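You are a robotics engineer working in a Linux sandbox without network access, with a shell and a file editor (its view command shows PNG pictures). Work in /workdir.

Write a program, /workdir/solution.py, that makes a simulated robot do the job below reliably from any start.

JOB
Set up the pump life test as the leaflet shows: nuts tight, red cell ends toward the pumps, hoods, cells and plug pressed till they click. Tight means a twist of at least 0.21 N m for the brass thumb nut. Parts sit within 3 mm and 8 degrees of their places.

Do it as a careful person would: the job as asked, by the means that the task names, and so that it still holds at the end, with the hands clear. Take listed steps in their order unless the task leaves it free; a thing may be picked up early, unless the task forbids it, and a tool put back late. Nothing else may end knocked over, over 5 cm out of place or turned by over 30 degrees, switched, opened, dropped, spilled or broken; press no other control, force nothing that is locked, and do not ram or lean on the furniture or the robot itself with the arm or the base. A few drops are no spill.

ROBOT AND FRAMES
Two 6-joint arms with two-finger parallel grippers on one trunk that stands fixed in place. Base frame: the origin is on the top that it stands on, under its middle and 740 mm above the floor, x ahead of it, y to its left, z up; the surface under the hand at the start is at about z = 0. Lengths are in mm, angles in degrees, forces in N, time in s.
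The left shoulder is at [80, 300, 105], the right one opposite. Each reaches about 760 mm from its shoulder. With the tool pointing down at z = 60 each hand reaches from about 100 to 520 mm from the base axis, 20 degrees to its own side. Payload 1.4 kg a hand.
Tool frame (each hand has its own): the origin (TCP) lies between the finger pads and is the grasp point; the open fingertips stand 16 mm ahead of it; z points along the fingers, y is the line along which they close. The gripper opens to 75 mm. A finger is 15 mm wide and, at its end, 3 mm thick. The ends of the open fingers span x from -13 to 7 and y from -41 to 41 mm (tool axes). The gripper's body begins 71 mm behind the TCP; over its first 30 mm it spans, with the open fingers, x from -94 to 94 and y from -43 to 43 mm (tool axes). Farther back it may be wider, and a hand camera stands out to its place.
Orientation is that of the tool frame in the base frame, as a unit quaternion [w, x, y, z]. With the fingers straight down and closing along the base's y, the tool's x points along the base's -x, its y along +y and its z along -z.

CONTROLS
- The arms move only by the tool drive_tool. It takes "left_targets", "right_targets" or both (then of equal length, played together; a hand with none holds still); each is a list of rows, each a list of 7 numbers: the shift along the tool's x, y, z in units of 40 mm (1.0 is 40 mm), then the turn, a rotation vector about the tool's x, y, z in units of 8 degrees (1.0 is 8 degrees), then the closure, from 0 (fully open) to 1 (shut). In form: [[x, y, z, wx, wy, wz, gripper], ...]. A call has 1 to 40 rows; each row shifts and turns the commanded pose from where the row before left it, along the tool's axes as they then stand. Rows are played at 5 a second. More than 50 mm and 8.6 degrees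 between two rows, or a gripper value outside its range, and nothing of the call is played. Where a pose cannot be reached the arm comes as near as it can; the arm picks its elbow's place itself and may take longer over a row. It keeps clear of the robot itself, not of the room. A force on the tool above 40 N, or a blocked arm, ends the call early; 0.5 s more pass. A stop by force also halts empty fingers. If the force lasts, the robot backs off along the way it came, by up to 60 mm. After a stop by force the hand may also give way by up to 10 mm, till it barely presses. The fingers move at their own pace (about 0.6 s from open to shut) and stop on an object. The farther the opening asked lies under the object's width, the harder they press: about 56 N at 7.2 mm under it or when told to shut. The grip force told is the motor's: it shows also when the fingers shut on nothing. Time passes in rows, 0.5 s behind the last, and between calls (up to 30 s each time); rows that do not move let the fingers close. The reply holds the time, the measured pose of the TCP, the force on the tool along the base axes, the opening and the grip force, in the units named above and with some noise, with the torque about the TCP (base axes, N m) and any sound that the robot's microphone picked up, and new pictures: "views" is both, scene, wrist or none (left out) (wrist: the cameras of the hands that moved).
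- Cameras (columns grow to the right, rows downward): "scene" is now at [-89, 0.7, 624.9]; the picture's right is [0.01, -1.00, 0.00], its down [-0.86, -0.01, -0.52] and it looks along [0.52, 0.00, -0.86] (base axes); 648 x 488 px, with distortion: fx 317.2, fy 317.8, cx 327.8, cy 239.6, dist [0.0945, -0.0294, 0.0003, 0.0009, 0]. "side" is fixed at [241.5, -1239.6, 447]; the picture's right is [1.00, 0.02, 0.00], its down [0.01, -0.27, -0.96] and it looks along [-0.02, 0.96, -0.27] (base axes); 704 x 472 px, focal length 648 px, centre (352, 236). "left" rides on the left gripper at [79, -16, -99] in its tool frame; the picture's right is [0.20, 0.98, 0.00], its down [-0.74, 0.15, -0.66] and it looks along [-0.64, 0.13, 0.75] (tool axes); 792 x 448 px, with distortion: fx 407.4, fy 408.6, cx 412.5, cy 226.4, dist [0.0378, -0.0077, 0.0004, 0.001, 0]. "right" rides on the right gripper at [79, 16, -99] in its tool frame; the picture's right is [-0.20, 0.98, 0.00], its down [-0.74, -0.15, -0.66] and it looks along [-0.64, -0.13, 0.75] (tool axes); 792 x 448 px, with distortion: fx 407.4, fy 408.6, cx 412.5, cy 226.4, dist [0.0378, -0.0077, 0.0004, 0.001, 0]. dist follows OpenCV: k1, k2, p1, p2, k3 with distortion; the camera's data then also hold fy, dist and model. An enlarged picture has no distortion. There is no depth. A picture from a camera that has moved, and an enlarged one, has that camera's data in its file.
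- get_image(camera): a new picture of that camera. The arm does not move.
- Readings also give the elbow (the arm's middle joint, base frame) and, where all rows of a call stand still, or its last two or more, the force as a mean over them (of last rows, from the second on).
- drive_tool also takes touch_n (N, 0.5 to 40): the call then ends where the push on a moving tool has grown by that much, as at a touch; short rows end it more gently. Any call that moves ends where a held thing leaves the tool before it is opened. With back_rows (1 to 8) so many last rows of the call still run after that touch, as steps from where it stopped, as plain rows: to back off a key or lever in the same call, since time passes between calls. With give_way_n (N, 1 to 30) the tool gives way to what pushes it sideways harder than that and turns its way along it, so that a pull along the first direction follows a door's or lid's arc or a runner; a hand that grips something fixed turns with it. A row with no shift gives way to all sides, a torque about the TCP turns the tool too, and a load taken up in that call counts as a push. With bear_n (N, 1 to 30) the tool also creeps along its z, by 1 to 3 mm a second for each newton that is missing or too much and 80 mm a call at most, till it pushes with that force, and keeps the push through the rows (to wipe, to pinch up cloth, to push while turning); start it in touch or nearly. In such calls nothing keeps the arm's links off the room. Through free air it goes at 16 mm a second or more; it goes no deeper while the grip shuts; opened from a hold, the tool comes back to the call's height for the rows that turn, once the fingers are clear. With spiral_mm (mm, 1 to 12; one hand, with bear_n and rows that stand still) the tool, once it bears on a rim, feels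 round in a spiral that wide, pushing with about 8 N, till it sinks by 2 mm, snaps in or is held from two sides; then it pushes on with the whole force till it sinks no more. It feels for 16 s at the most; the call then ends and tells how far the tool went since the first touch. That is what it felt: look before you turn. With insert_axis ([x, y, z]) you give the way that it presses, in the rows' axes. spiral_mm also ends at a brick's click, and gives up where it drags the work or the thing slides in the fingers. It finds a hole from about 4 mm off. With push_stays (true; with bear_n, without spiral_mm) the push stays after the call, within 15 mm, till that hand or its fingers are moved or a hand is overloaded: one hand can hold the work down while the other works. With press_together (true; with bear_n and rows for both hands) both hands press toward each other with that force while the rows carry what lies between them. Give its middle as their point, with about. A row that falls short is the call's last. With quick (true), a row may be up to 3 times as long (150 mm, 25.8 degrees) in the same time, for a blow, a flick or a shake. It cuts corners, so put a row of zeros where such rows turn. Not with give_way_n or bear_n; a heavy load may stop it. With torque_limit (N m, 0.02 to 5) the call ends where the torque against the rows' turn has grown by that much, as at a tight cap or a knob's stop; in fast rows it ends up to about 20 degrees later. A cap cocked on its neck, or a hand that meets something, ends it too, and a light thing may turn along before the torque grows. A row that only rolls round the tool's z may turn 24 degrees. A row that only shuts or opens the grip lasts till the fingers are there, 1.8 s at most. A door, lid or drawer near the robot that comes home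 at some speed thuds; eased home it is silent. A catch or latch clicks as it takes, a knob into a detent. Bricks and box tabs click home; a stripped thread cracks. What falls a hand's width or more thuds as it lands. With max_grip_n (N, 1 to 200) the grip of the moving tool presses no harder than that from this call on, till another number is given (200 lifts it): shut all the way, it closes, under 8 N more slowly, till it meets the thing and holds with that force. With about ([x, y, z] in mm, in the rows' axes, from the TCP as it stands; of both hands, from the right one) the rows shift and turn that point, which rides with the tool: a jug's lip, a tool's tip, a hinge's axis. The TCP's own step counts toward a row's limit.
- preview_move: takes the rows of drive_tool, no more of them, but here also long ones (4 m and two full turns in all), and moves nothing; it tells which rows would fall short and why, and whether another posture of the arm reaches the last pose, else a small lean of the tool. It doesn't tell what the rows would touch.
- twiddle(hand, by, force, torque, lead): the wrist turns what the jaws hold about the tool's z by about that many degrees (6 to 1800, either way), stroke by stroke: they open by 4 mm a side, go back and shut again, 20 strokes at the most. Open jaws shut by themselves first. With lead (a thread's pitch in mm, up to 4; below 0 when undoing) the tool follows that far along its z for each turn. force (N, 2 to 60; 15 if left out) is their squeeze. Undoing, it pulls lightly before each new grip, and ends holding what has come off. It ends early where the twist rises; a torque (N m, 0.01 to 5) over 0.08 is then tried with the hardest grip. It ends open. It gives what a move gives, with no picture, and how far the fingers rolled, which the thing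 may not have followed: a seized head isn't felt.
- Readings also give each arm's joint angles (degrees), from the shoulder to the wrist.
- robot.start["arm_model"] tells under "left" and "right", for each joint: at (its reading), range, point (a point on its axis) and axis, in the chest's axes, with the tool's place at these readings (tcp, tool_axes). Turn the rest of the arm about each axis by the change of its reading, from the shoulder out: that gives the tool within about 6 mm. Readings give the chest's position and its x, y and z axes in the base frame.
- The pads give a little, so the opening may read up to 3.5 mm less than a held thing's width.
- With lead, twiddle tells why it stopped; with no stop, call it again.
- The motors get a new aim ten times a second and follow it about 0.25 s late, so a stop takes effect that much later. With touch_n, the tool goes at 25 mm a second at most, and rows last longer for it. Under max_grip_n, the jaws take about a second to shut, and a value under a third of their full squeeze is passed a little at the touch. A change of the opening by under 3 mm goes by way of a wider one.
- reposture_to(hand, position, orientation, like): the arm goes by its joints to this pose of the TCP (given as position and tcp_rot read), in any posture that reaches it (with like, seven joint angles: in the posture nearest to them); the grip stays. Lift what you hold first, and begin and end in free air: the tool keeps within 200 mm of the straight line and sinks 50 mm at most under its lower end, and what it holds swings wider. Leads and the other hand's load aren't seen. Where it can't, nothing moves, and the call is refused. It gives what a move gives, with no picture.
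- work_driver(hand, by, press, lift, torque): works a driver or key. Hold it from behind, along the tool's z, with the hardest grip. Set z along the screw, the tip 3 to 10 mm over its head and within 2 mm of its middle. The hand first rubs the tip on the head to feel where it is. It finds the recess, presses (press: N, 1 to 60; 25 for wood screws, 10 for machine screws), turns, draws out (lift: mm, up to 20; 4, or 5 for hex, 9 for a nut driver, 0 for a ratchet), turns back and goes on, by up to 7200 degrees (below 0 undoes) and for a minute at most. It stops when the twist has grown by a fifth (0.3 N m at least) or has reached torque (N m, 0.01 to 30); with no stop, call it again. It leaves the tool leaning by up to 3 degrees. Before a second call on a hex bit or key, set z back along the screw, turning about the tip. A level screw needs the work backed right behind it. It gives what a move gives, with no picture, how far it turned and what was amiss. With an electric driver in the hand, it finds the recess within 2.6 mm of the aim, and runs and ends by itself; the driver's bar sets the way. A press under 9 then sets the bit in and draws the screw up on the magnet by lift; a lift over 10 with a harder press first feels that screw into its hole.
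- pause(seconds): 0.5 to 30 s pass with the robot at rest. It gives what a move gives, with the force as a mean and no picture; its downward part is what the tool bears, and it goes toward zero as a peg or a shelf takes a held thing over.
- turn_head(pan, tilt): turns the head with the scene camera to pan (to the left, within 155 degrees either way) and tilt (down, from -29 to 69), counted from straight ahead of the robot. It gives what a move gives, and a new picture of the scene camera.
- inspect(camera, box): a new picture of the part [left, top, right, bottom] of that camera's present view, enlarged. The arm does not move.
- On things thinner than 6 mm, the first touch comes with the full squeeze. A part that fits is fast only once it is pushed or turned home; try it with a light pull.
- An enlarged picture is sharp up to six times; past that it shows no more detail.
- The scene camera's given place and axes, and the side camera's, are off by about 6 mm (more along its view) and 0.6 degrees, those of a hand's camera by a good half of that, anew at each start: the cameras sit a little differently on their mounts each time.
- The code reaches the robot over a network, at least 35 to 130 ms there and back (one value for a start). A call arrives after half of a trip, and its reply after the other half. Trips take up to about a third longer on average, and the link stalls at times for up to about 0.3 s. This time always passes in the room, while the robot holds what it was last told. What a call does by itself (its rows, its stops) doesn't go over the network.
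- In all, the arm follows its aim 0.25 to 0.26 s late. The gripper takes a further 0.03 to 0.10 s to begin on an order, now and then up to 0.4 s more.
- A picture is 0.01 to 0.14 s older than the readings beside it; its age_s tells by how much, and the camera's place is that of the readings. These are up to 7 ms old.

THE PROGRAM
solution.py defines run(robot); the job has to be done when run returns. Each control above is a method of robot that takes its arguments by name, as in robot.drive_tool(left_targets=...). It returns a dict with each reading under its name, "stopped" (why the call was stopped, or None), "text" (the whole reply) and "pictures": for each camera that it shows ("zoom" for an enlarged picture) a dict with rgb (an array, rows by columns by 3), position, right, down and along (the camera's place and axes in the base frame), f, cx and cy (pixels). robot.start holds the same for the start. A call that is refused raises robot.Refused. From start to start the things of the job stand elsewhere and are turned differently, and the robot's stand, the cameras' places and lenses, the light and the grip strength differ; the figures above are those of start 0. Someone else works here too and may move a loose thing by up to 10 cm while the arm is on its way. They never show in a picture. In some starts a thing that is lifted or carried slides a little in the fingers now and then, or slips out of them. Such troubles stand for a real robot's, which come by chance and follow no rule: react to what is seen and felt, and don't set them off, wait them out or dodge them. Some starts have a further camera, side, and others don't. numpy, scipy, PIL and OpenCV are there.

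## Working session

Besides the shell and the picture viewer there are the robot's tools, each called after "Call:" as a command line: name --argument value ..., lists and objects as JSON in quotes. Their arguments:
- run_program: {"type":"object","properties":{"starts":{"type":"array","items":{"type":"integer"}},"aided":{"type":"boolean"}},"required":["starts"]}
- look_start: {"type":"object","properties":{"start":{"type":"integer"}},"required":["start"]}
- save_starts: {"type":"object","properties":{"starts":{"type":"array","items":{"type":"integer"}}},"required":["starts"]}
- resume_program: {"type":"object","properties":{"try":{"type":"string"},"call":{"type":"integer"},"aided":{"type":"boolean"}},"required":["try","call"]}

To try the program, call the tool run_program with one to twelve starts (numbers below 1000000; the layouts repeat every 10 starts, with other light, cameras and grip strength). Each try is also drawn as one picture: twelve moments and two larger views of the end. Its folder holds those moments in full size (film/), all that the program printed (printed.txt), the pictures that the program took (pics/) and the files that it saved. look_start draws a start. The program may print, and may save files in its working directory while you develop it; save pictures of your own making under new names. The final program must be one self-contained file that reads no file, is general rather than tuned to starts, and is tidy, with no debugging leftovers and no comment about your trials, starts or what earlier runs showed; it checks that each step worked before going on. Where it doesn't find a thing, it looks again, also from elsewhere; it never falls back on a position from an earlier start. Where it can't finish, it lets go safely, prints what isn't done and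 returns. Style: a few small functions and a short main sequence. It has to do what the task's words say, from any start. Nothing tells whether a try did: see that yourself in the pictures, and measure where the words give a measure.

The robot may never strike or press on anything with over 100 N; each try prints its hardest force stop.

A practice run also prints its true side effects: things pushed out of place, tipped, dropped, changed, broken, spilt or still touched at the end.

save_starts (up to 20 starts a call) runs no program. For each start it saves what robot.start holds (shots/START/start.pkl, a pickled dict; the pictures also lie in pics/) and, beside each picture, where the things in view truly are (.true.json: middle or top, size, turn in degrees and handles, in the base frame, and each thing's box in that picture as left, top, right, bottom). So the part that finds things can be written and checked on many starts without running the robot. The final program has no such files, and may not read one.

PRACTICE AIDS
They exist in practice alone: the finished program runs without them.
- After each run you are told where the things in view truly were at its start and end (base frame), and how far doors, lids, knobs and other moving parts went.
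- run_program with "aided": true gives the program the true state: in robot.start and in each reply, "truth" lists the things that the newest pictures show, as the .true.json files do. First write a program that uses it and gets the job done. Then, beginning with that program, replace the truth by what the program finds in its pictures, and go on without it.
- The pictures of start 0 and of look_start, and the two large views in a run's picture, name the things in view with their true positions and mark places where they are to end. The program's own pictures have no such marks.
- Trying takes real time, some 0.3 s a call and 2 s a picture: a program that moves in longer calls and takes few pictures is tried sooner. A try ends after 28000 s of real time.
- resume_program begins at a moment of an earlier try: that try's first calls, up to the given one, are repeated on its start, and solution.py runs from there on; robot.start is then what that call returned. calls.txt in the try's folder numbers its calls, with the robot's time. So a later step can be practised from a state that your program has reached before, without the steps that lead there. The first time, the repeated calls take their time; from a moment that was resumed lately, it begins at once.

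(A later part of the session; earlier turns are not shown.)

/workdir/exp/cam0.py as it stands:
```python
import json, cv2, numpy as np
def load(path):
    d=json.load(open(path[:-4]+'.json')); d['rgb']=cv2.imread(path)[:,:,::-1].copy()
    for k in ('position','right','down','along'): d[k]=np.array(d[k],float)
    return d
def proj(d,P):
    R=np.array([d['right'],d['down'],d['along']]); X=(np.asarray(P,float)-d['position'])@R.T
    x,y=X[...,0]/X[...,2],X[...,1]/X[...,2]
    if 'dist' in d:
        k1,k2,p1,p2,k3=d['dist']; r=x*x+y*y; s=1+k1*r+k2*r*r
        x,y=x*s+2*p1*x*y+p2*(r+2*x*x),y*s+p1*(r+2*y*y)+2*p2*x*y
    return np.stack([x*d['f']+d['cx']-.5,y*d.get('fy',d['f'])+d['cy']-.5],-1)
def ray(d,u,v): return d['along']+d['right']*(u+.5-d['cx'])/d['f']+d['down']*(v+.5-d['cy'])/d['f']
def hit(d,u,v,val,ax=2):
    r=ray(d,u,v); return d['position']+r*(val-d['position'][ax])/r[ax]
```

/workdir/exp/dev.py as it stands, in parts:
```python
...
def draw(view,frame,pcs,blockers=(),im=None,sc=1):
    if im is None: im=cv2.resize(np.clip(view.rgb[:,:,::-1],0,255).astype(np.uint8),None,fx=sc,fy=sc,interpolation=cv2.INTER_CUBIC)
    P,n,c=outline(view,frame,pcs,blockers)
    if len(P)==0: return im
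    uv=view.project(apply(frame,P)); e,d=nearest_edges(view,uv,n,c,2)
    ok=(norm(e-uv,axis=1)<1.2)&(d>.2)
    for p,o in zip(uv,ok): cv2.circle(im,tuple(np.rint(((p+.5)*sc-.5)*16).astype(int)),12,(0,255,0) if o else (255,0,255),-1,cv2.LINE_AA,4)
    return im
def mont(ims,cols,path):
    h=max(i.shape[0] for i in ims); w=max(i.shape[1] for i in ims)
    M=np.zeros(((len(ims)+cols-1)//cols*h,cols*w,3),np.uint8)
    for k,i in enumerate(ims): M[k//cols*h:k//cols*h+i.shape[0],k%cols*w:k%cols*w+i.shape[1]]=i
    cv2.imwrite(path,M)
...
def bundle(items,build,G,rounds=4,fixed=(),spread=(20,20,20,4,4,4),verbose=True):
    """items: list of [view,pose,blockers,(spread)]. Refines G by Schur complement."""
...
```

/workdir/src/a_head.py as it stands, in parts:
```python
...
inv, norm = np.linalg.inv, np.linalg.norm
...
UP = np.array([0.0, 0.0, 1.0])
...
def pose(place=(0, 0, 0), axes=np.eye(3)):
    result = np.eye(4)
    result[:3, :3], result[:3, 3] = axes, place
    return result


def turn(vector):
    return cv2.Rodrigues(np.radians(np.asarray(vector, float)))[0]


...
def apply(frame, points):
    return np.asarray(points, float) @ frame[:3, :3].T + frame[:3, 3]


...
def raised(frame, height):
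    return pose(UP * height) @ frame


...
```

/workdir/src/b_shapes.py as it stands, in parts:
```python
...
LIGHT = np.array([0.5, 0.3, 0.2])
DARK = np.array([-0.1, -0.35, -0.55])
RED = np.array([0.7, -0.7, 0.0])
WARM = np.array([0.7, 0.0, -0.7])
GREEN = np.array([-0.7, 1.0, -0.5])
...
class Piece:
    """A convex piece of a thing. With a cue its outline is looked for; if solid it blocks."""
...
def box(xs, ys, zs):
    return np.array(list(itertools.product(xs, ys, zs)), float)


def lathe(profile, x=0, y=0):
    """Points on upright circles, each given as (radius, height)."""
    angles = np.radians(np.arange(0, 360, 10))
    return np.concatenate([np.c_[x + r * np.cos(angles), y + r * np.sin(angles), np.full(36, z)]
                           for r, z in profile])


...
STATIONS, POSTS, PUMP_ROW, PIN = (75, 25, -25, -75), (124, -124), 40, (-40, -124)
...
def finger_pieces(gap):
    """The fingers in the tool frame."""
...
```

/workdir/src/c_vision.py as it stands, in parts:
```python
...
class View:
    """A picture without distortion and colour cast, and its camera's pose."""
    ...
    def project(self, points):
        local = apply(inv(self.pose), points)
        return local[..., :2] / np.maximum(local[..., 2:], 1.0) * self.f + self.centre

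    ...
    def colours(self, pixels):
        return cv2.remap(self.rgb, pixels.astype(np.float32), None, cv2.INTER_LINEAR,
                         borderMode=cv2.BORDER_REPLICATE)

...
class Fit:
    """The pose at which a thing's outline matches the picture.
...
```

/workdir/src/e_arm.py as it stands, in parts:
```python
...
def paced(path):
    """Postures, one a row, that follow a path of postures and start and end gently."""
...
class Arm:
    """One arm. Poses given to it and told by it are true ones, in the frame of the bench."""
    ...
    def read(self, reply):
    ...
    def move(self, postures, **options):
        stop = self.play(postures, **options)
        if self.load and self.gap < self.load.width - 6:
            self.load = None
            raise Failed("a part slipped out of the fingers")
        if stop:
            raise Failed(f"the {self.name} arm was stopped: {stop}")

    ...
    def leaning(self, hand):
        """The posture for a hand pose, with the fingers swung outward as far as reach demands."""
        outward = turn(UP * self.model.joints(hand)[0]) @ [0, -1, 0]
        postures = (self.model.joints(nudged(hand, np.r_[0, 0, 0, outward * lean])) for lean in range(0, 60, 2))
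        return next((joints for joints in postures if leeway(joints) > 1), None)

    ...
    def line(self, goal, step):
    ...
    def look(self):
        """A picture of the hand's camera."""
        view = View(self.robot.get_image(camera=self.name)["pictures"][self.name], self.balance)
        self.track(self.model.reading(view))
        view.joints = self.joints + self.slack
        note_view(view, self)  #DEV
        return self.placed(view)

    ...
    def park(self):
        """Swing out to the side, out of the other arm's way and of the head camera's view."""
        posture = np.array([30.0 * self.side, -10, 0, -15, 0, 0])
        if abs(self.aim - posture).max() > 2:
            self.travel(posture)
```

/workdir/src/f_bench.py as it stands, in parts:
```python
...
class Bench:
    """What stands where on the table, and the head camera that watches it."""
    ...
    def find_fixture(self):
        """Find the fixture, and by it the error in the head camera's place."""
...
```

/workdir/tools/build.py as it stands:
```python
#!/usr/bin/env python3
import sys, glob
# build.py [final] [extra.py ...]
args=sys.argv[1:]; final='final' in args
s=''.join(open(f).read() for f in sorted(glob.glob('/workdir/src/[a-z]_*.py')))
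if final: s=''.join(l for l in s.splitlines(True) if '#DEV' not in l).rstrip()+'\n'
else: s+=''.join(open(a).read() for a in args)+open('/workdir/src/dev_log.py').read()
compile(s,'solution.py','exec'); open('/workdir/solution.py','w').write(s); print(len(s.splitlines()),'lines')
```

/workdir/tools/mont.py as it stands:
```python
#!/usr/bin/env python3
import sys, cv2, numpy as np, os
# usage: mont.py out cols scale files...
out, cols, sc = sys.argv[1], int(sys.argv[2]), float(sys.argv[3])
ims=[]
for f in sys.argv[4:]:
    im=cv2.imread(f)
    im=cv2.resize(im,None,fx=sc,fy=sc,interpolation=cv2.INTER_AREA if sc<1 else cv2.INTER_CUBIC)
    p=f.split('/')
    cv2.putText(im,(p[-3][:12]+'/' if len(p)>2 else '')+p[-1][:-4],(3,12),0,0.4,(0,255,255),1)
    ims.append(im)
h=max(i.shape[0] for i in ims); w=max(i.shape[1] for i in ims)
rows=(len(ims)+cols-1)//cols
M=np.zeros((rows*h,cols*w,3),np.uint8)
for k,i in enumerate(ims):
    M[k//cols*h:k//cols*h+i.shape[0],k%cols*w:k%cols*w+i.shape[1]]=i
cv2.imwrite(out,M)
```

View /workdir/tmp/m1.png

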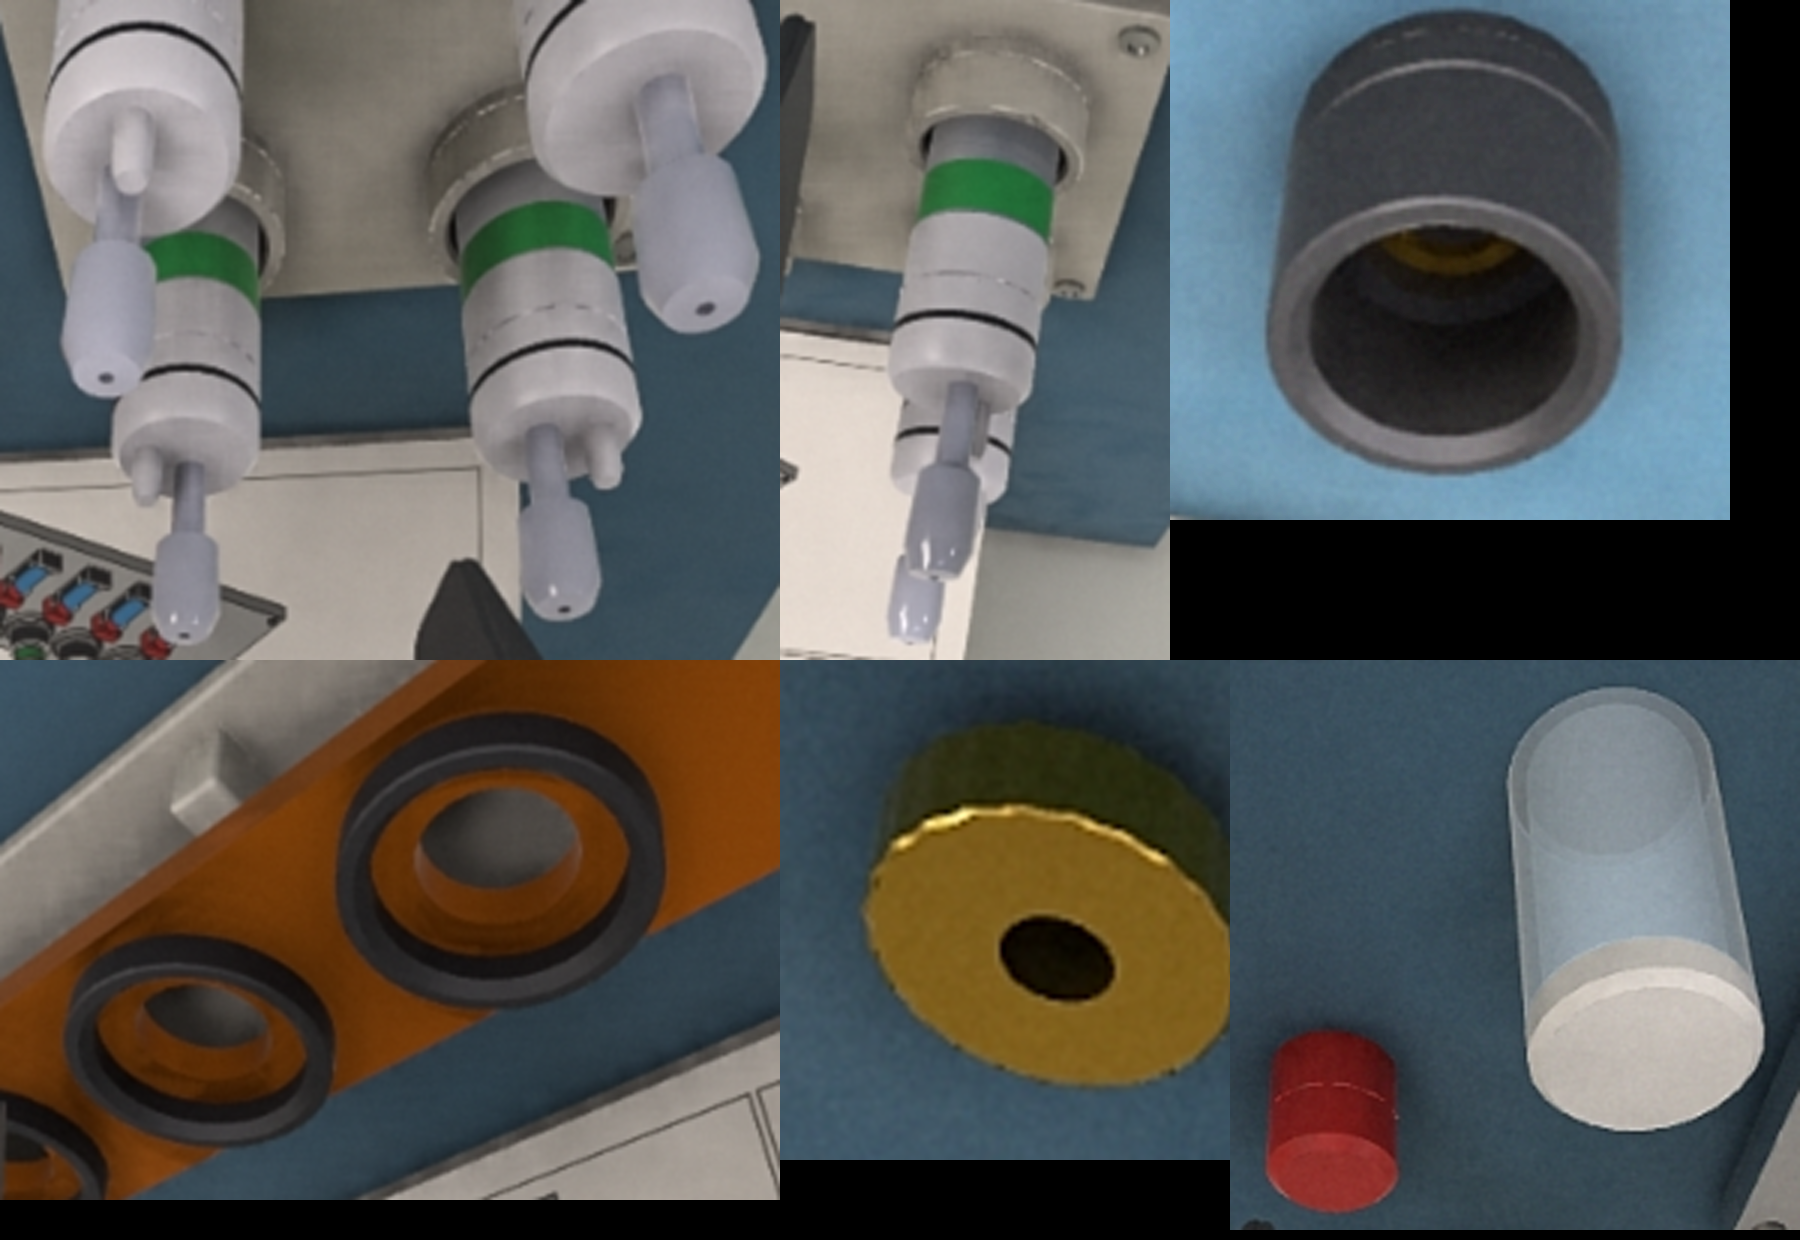

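```bash
cd /workdir && cat > exp/off.py <<'E'
import glob
for f in sorted(glob.glob('/workdir/src/[a-z]_*.py')): exec(compile(open(f).read(),f,'exec'))
exec(open('/workdir/exp/dev.py').read())
def note(*a): pass
def note_view(*a): pass
def note_reply(*a): pass
def pieces(P): return [Piece(*p[1:]) for p in P]
def records(run):
    out=[]; f=open(run+'/views.pkl','rb')
    while True:
        try: out.append(pickle.load(f))
        except EOFError: break
    for name in ('zoom','left','right'):
        files=[p for p in sorted(glob.glob(f'{run}/pics/*_{name}.png'),key=lambda p:int(p.split('/')[-1].split('_')[0])) if '/000_' not in p]
        rs=[r for r in out if r['name']==name]
        files=files[-len(rs):] if rs else []
        for r,p in zip(rs,files): r['file']=p; r['n']=int(p.split('/')[-1].split('_')[0])
    return out
def view_of(r):
    v=View(load(r['file']),r['balance']); v.pose=r['pose']; v.rec=r
    if r['mount'] is not None:
        v.hand=r['pose']@inv(r['mount']); _,rims,roots=finger_pieces(r['gap']); v.blockers=[(v.hand,rims+roots)]
    return v
def truth(s):
    return json.load(open(f'/workdir/shots/{s%10}/pics/000_scene.true.json'))['things']
E
cat > exp/geo.py <<'E'
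exec(open('/workdir/exp/off.py').read())
BLUE=np.array([-.6,.1,.6])
def along_x(P): return P[:,[2,0,1]]
def O(g): return type('g',(),g)
def socket(g): g=O(g); return [('body',lathe([(g.r0,0),(g.r,g.z0),(g.r,g.h)]),DARK,True),('bore',lathe([(g.ri,g.h+.2)]),-LIGHT,False)]
def pump(g): g=O(g); return [('motor',lathe([(11.5,0),(11.5,g.b0)]),None,True),('band',lathe([(g.rb,g.b0),(g.rb,g.b1)]),GREEN,True),('body',lathe([(g.r,g.b1),(g.r,g.o0)]),LIGHT,True),
  ('oring',lathe([(g.r,g.o0),(g.r,g.o1)]),DARK,True),('head',lathe([(g.r,g.o1),(g.r,g.h-g.c),(g.r-g.c,g.h)]),LIGHT,True),('stem',lathe([(2.7,g.h),(2.7,g.n0)]),None,True),('nozzle',lathe([(g.rn,g.n0),(g.rn,g.n1),(g.rt,g.n2)]),LIGHT,True)]
def hood(g): g=O(g); return [('tube',lathe([(g.rt,0),(g.rt,g.z0)]),LIGHT,True),('cap',lathe([(g.r,g.z0),(g.r,g.h-g.c),(g.r-g.c,g.h)]),LIGHT,True)]
def cell(g): g=O(g); return [('blue',along_x(lathe([(g.r,g.x0),(g.r,g.x1)])),BLUE,True),('red',along_x(lathe([(g.r,g.x1),(g.r,g.x2)])),RED,True)]
def bar(g):
    g=O(g); P=[('bar',box((-g.l,g.l),(-g.w,g.w),(0,g.t)),WARM,True)]
    for x in STATIONS: P+=[('ring',lathe([(g.r,g.t),(g.r,g.h)],x),-WARM,False),('inner',lathe([(g.ri,g.t+.2)],x),WARM,False)]
    for x in POSTS: P+=[('hole',lathe([(g.rh,g.t+.2)],np.sign(x)*g.p),-WARM,False)]
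    return P
K=dict(socket=(socket,dict(r0=16,z0=1,r=17,h=26,ri=13.5),('h',)),pump=(pump,dict(b0=19,b1=28,rb=12,r=12,o0=52,o1=53.5,h=64,c=1,n0=78,n1=90,n2=94,rn=5.5,rt=3.5),('n2',)),
 hood=(hood,dict(rt=14.3,r=14.5,z0=43,h=50,c=1.5),('h',)),cell=(cell,dict(r=7.2,x0=-25,x1=14,x2=24),('x0',)),bar=(bar,dict(l=138,w=21,t=7,r=19.5,h=12,ri=15,rh=4.8,p=124),()))
if __name__=='__main__':
  V={s:[view_of(r) for r in records(f'runs/007_start{s}') if r['name']!='zoom' and not np.isscalar(r['balance'])] for s in (0,1,8)}
  for name in sys.argv[1:]:
    build,G,fixed=K[name]; items=[]; pcs=pieces(build(G))
    for s,vs in V.items():
        Ft={0:(310,-5),1:(260,45),8:(310,-5)}[s]
        for t in truth(s):
            if not t['name'].endswith(name): continue
            c=np.array(t['centre']); z=13.2 if name=='cell' else t['foot_top_z'][0]
            T=vs[0].rec['fixture']@pose([c[0]-Ft[0],c[1]-Ft[1],z],turn(UP*(t['yaw']+(90 if name=='cell' else 0))))
            for v in vs:
                if norm(v.pose[:3,3]-T[:3,3])>260: continue
                f=Fit(v,T,pcs,[3,3,1,.4,.4,1],14)
                if f.support>.45 and f.count>30: items.append([v,f.pose,[],[3,3,.3,.3,.3,1]])
    print(name,len(items))
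    G=bundle(items,build,G,5,fixed); pcs=pieces(build(G)); ims=[]
    for v,T,*_ in items[::max(1,len(items)//4)][:4]:
        im=draw(v,T,pcs,sc=2); c=v.project(apply(T,np.mean([p.middle for p in pcs],0)))*2
        ims.append(cv2.getRectSubPix(im,(400,400),tuple(map(float,c))))
    mont(ims,4,f'tmp/g_{name}.png')
E
python3 exp/geo.py socket pump hood cell bar && python3 tools/mont.py tmp/m1.png 1 0.9 tmp/g_{socket,pump,hood,cell,bar}.png
```

```text
socket 22
{'r0': 15.64, 'z0': 2.46, 'r': 17.17, 'h': 26.0, 'ri': 12.72}
  body 1408 found 0.82 mean -0.10 sd 0.58
  bore 910 found 0.90 mean 0.08 sd 0.49
pump 18
{'b0': 24.23, 'b1': 35.2, 'rb': 12.19, 'r': 12.48, 'o0': 53.66, 'o1': 55.73, 'h': 66.48, 'c': 4.48, 'n0': 78.35, 'n1': 90.26, 'n2': 94.0, 'rn': 5.45, 'rt': 3.91}
  body 318 found 0.90 mean -0.03 sd 0.36
  oring 297 found 0.72 mean -0.14 sd 0.34
  head 622 found 0.81 mean 0.06 sd 0.31
  nozzle 598 found 0.44 mean 0.02 sd 0.48
  band 158 found 0.74 mean 0.06 sd 0.34
hood 19
{'rt': 14.57, 'r': 14.59, 'z0': 42.82, 'h': 50.0, 'c': 2.19}
  tube 670 found 1.00 mean -0.01 sd 0.16
  cap 1013 found 0.79 mean -0.00 sd 0.30
cell 68
{'r': 7.01, 'x0': -25.0, 'x1': 14.53, 'x2': 23.8}
  blue 3419 found 0.90 mean 0.06 sd 0.34
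  red 1528 found 0.78 mean -0.13 sd 0.40
bar 18
{'l': 136.77, 'w': 20.71, 't': 7.2, 'r': 19.14, 'h': 12.15, 'ri': 14.6, 'rh': 4.3, 'p': 122.62}
  bar 4518 found 0.87 mean -0.01 sd 0.34
  ring 3037 found 0.88 mean -0.01 sd 0.31
  inner 2169 found 0.58 mean -0.05 sd 0.50
  hole 136 found 0.90 mean 0.03 sd 0.43
```

View /workdir/tmp/m1.png

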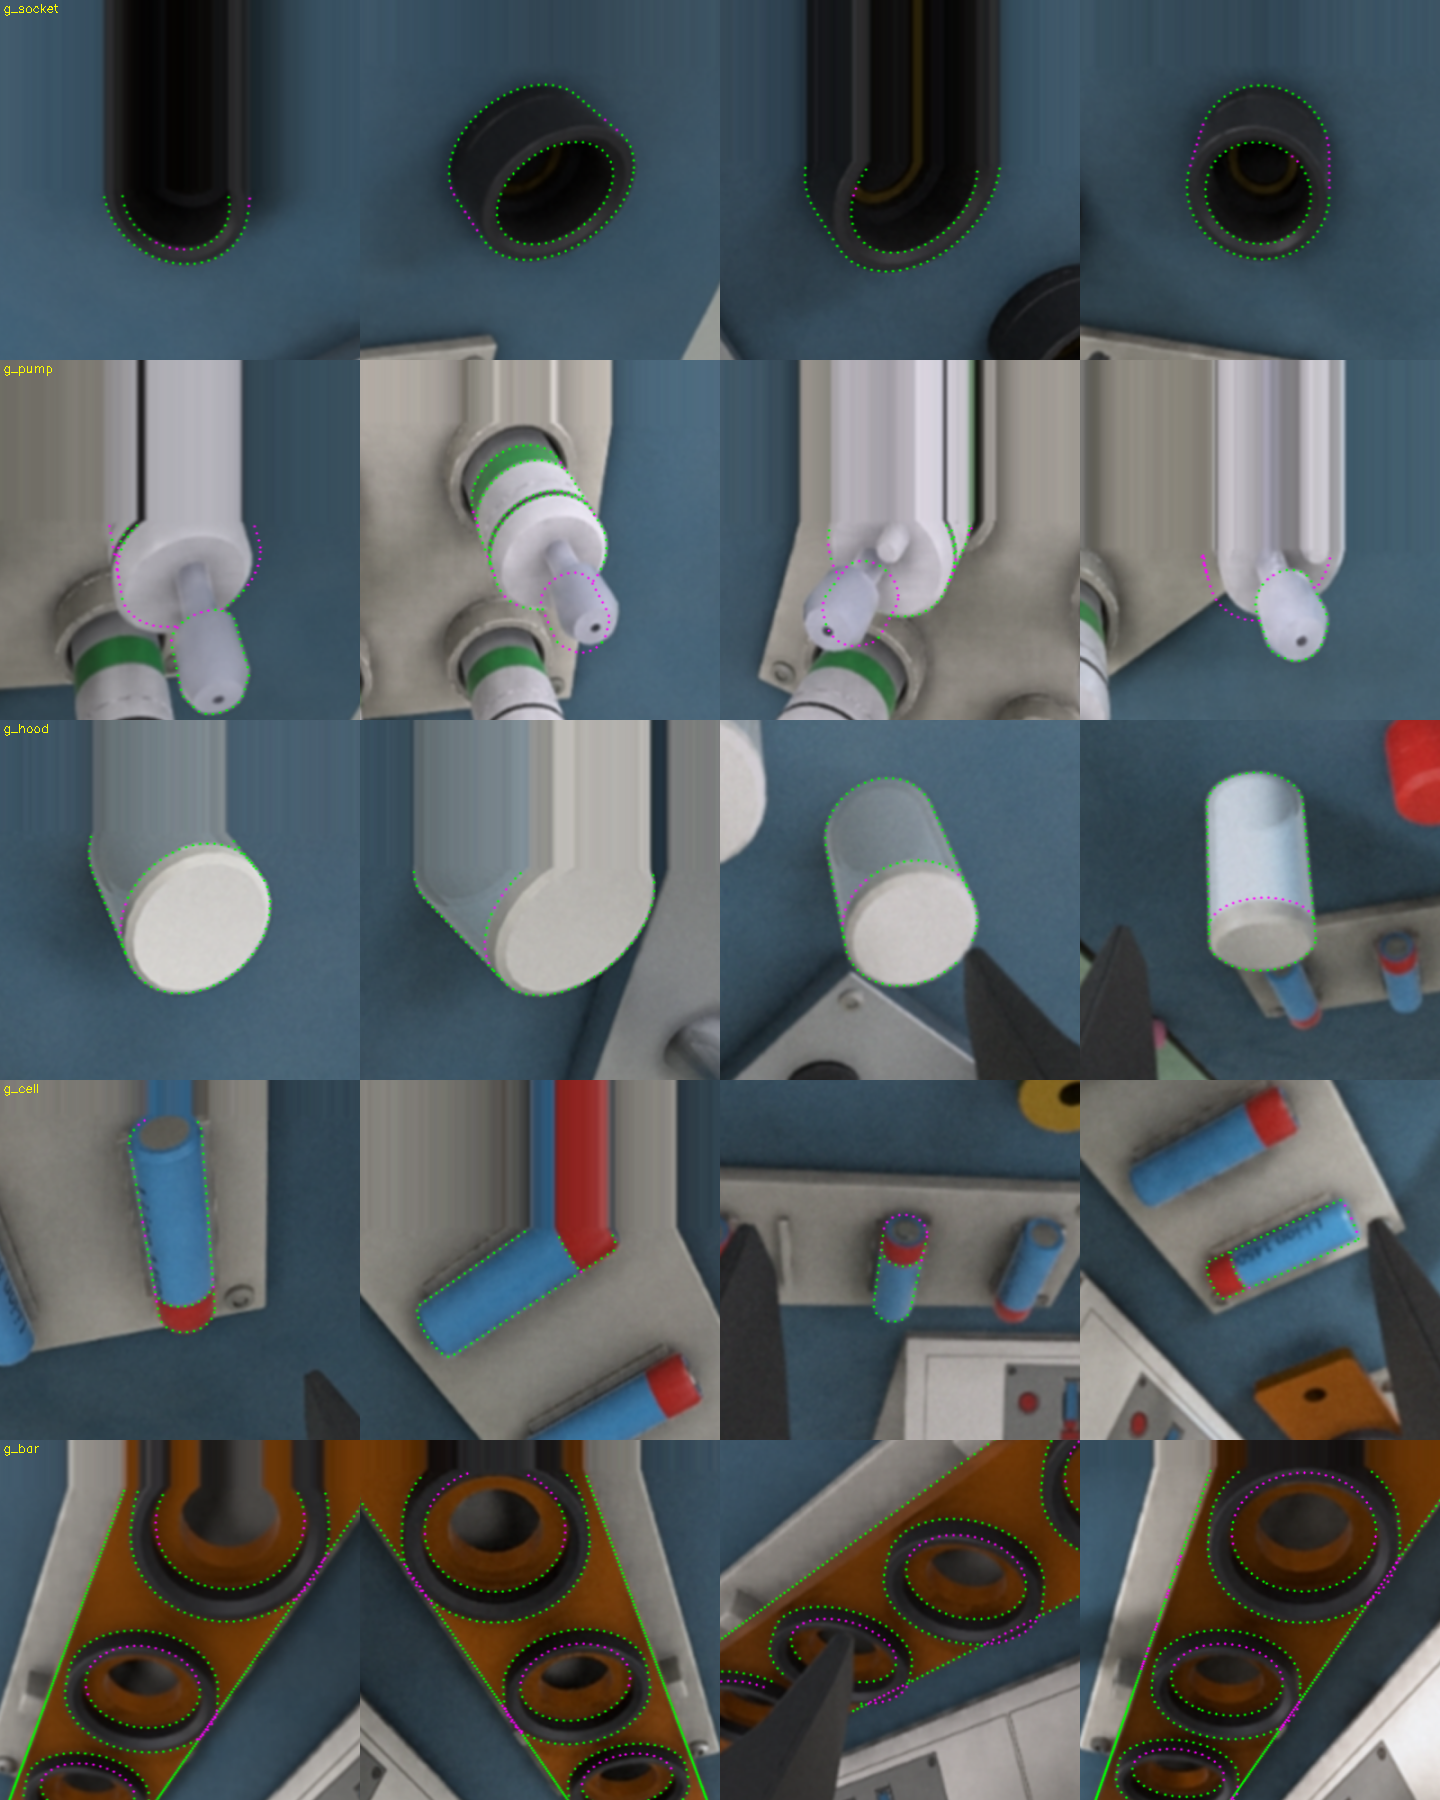

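```bash
cd /workdir && cat > exp/geo2.py <<'E'
__name__='x'; exec(open('/workdir/exp/geo.py').read())
R={r['n']:r for r in records('runs/007_start0')}
def unwrap(v,T,r,zs,half,sc=8,surface=True):
    e=apply(inv(T),v.pose[:3,3]); u=e*[1,1,0]/norm(e[:2]); w=np.cross(UP,u)
    a=np.arange(-half,half,1/sc); z=np.arange(zs[1],zs[0],-1/sc); A,Z=np.meshgrid(a,z)
    D=np.sqrt(np.maximum(r*r-A*A,0))*surface
    P=A[...,None]*w+D[...,None]*u+Z[...,None]*UP
    im=np.clip(v.colours(v.project(apply(T,P)))[:,:,::-1],0,255).astype(np.uint8).copy()
    for k in range(int(zs[0]//5*5+5),int(zs[1]),5):
        y=int((zs[1]-k)*sc); cv2.line(im,(0,y),(14,y),(0,255,255),1); cv2.line(im,(int(half*sc)-3,y),(int(half*sc)+3,y),(0,0,255),1); cv2.putText(im,str(k),(15,y+4),0,.4,(0,255,255),1)
    for k in range(-15,16,5): cv2.line(im,(int((half+k)*sc),0),(int((half+k)*sc),20),(0,255,255),1)
    return im
F=R[95]['fixture']; ims=[]
for n,xy in ((95,(80,280)),(60,(140,280)),(67,(140,280))):
    v=view_of(R[n]); T=F@pose([*xy,8])
    ims+=[unwrap(v,T,12,(0,102),18),unwrap(v,T,12,(0,102),18,surface=False)]
mont(ims,6,'tmp/m1.png')
E
python3 exp/geo2.py
```

```text
(no output)
```

View /workdir/tmp/m1.png

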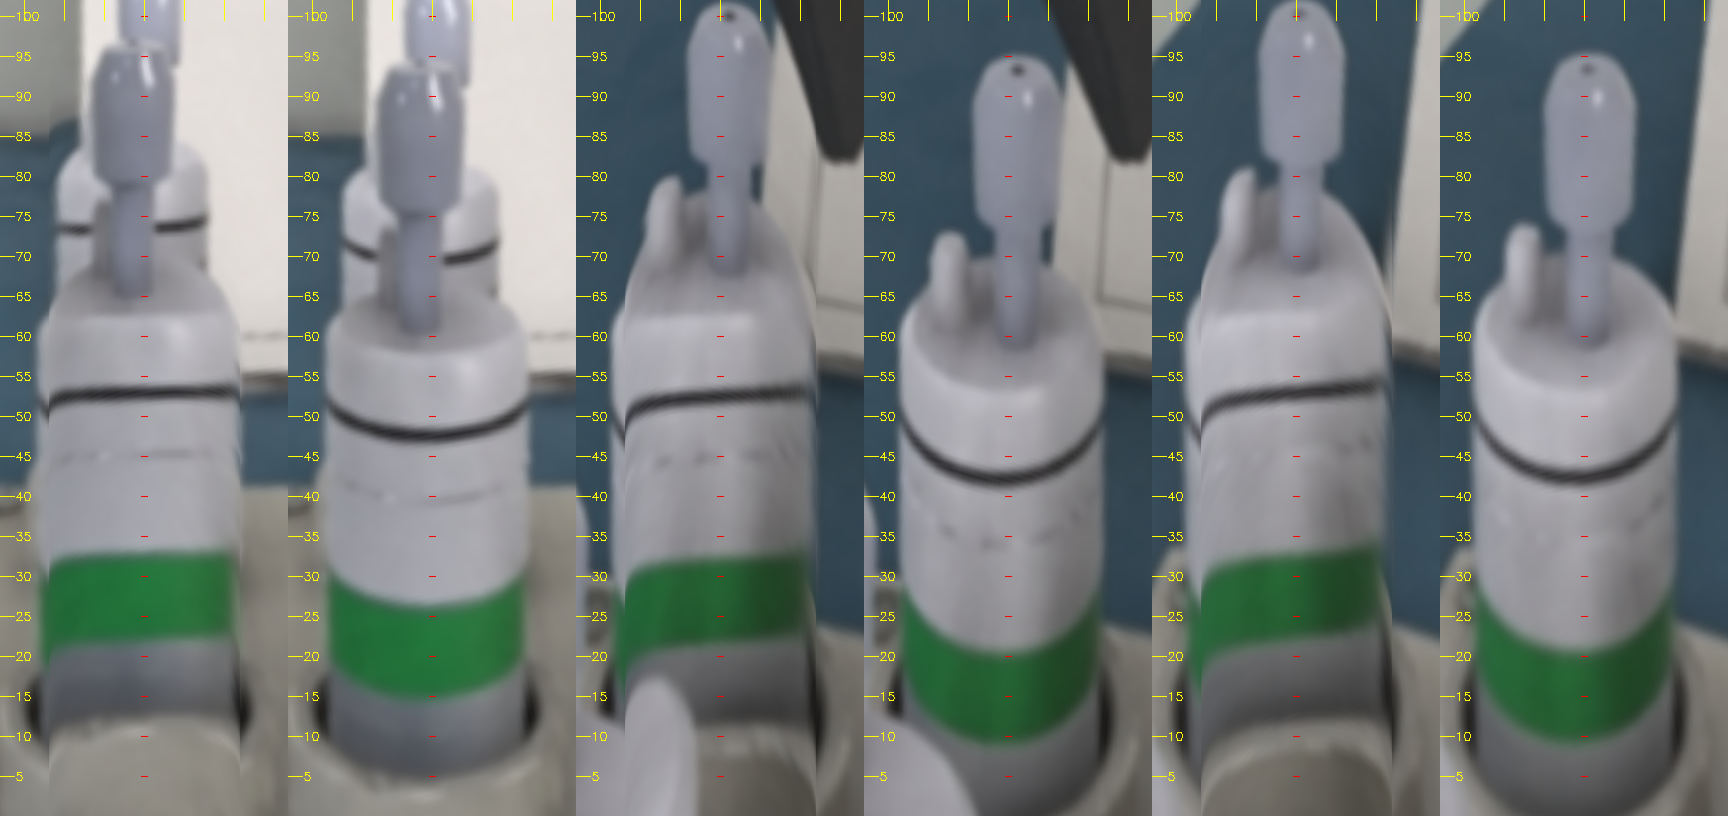

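```bash
cd /workdir && cat > exp/survey2.py <<'E'
def run(robot):
    bench=Bench(robot); bench.find_fixture(); F=bench.fixture
    bench.furniture.append((F,[Piece(box((60,160),(200,300),(0,100))),Piece(np.r_[box((215,400),(-150,300),[0]),box([400],(-150,300),[265])])]))
    L,R=Arm(robot,bench,'left'),Arm(robot,bench,'right')
    for a in (L,R):
        a.move(paced([a.aim]+[a.leaning(raised(a.hand,h)) for h in (15,30,50,70)])); a.park()
    for y in (200,-200): bench.look([290,y,0],245)
    bench.look(apply(F,[80,0,20]),190)
E
python3 tools/build.py exp/survey2.py
```

```text
784 lines
```

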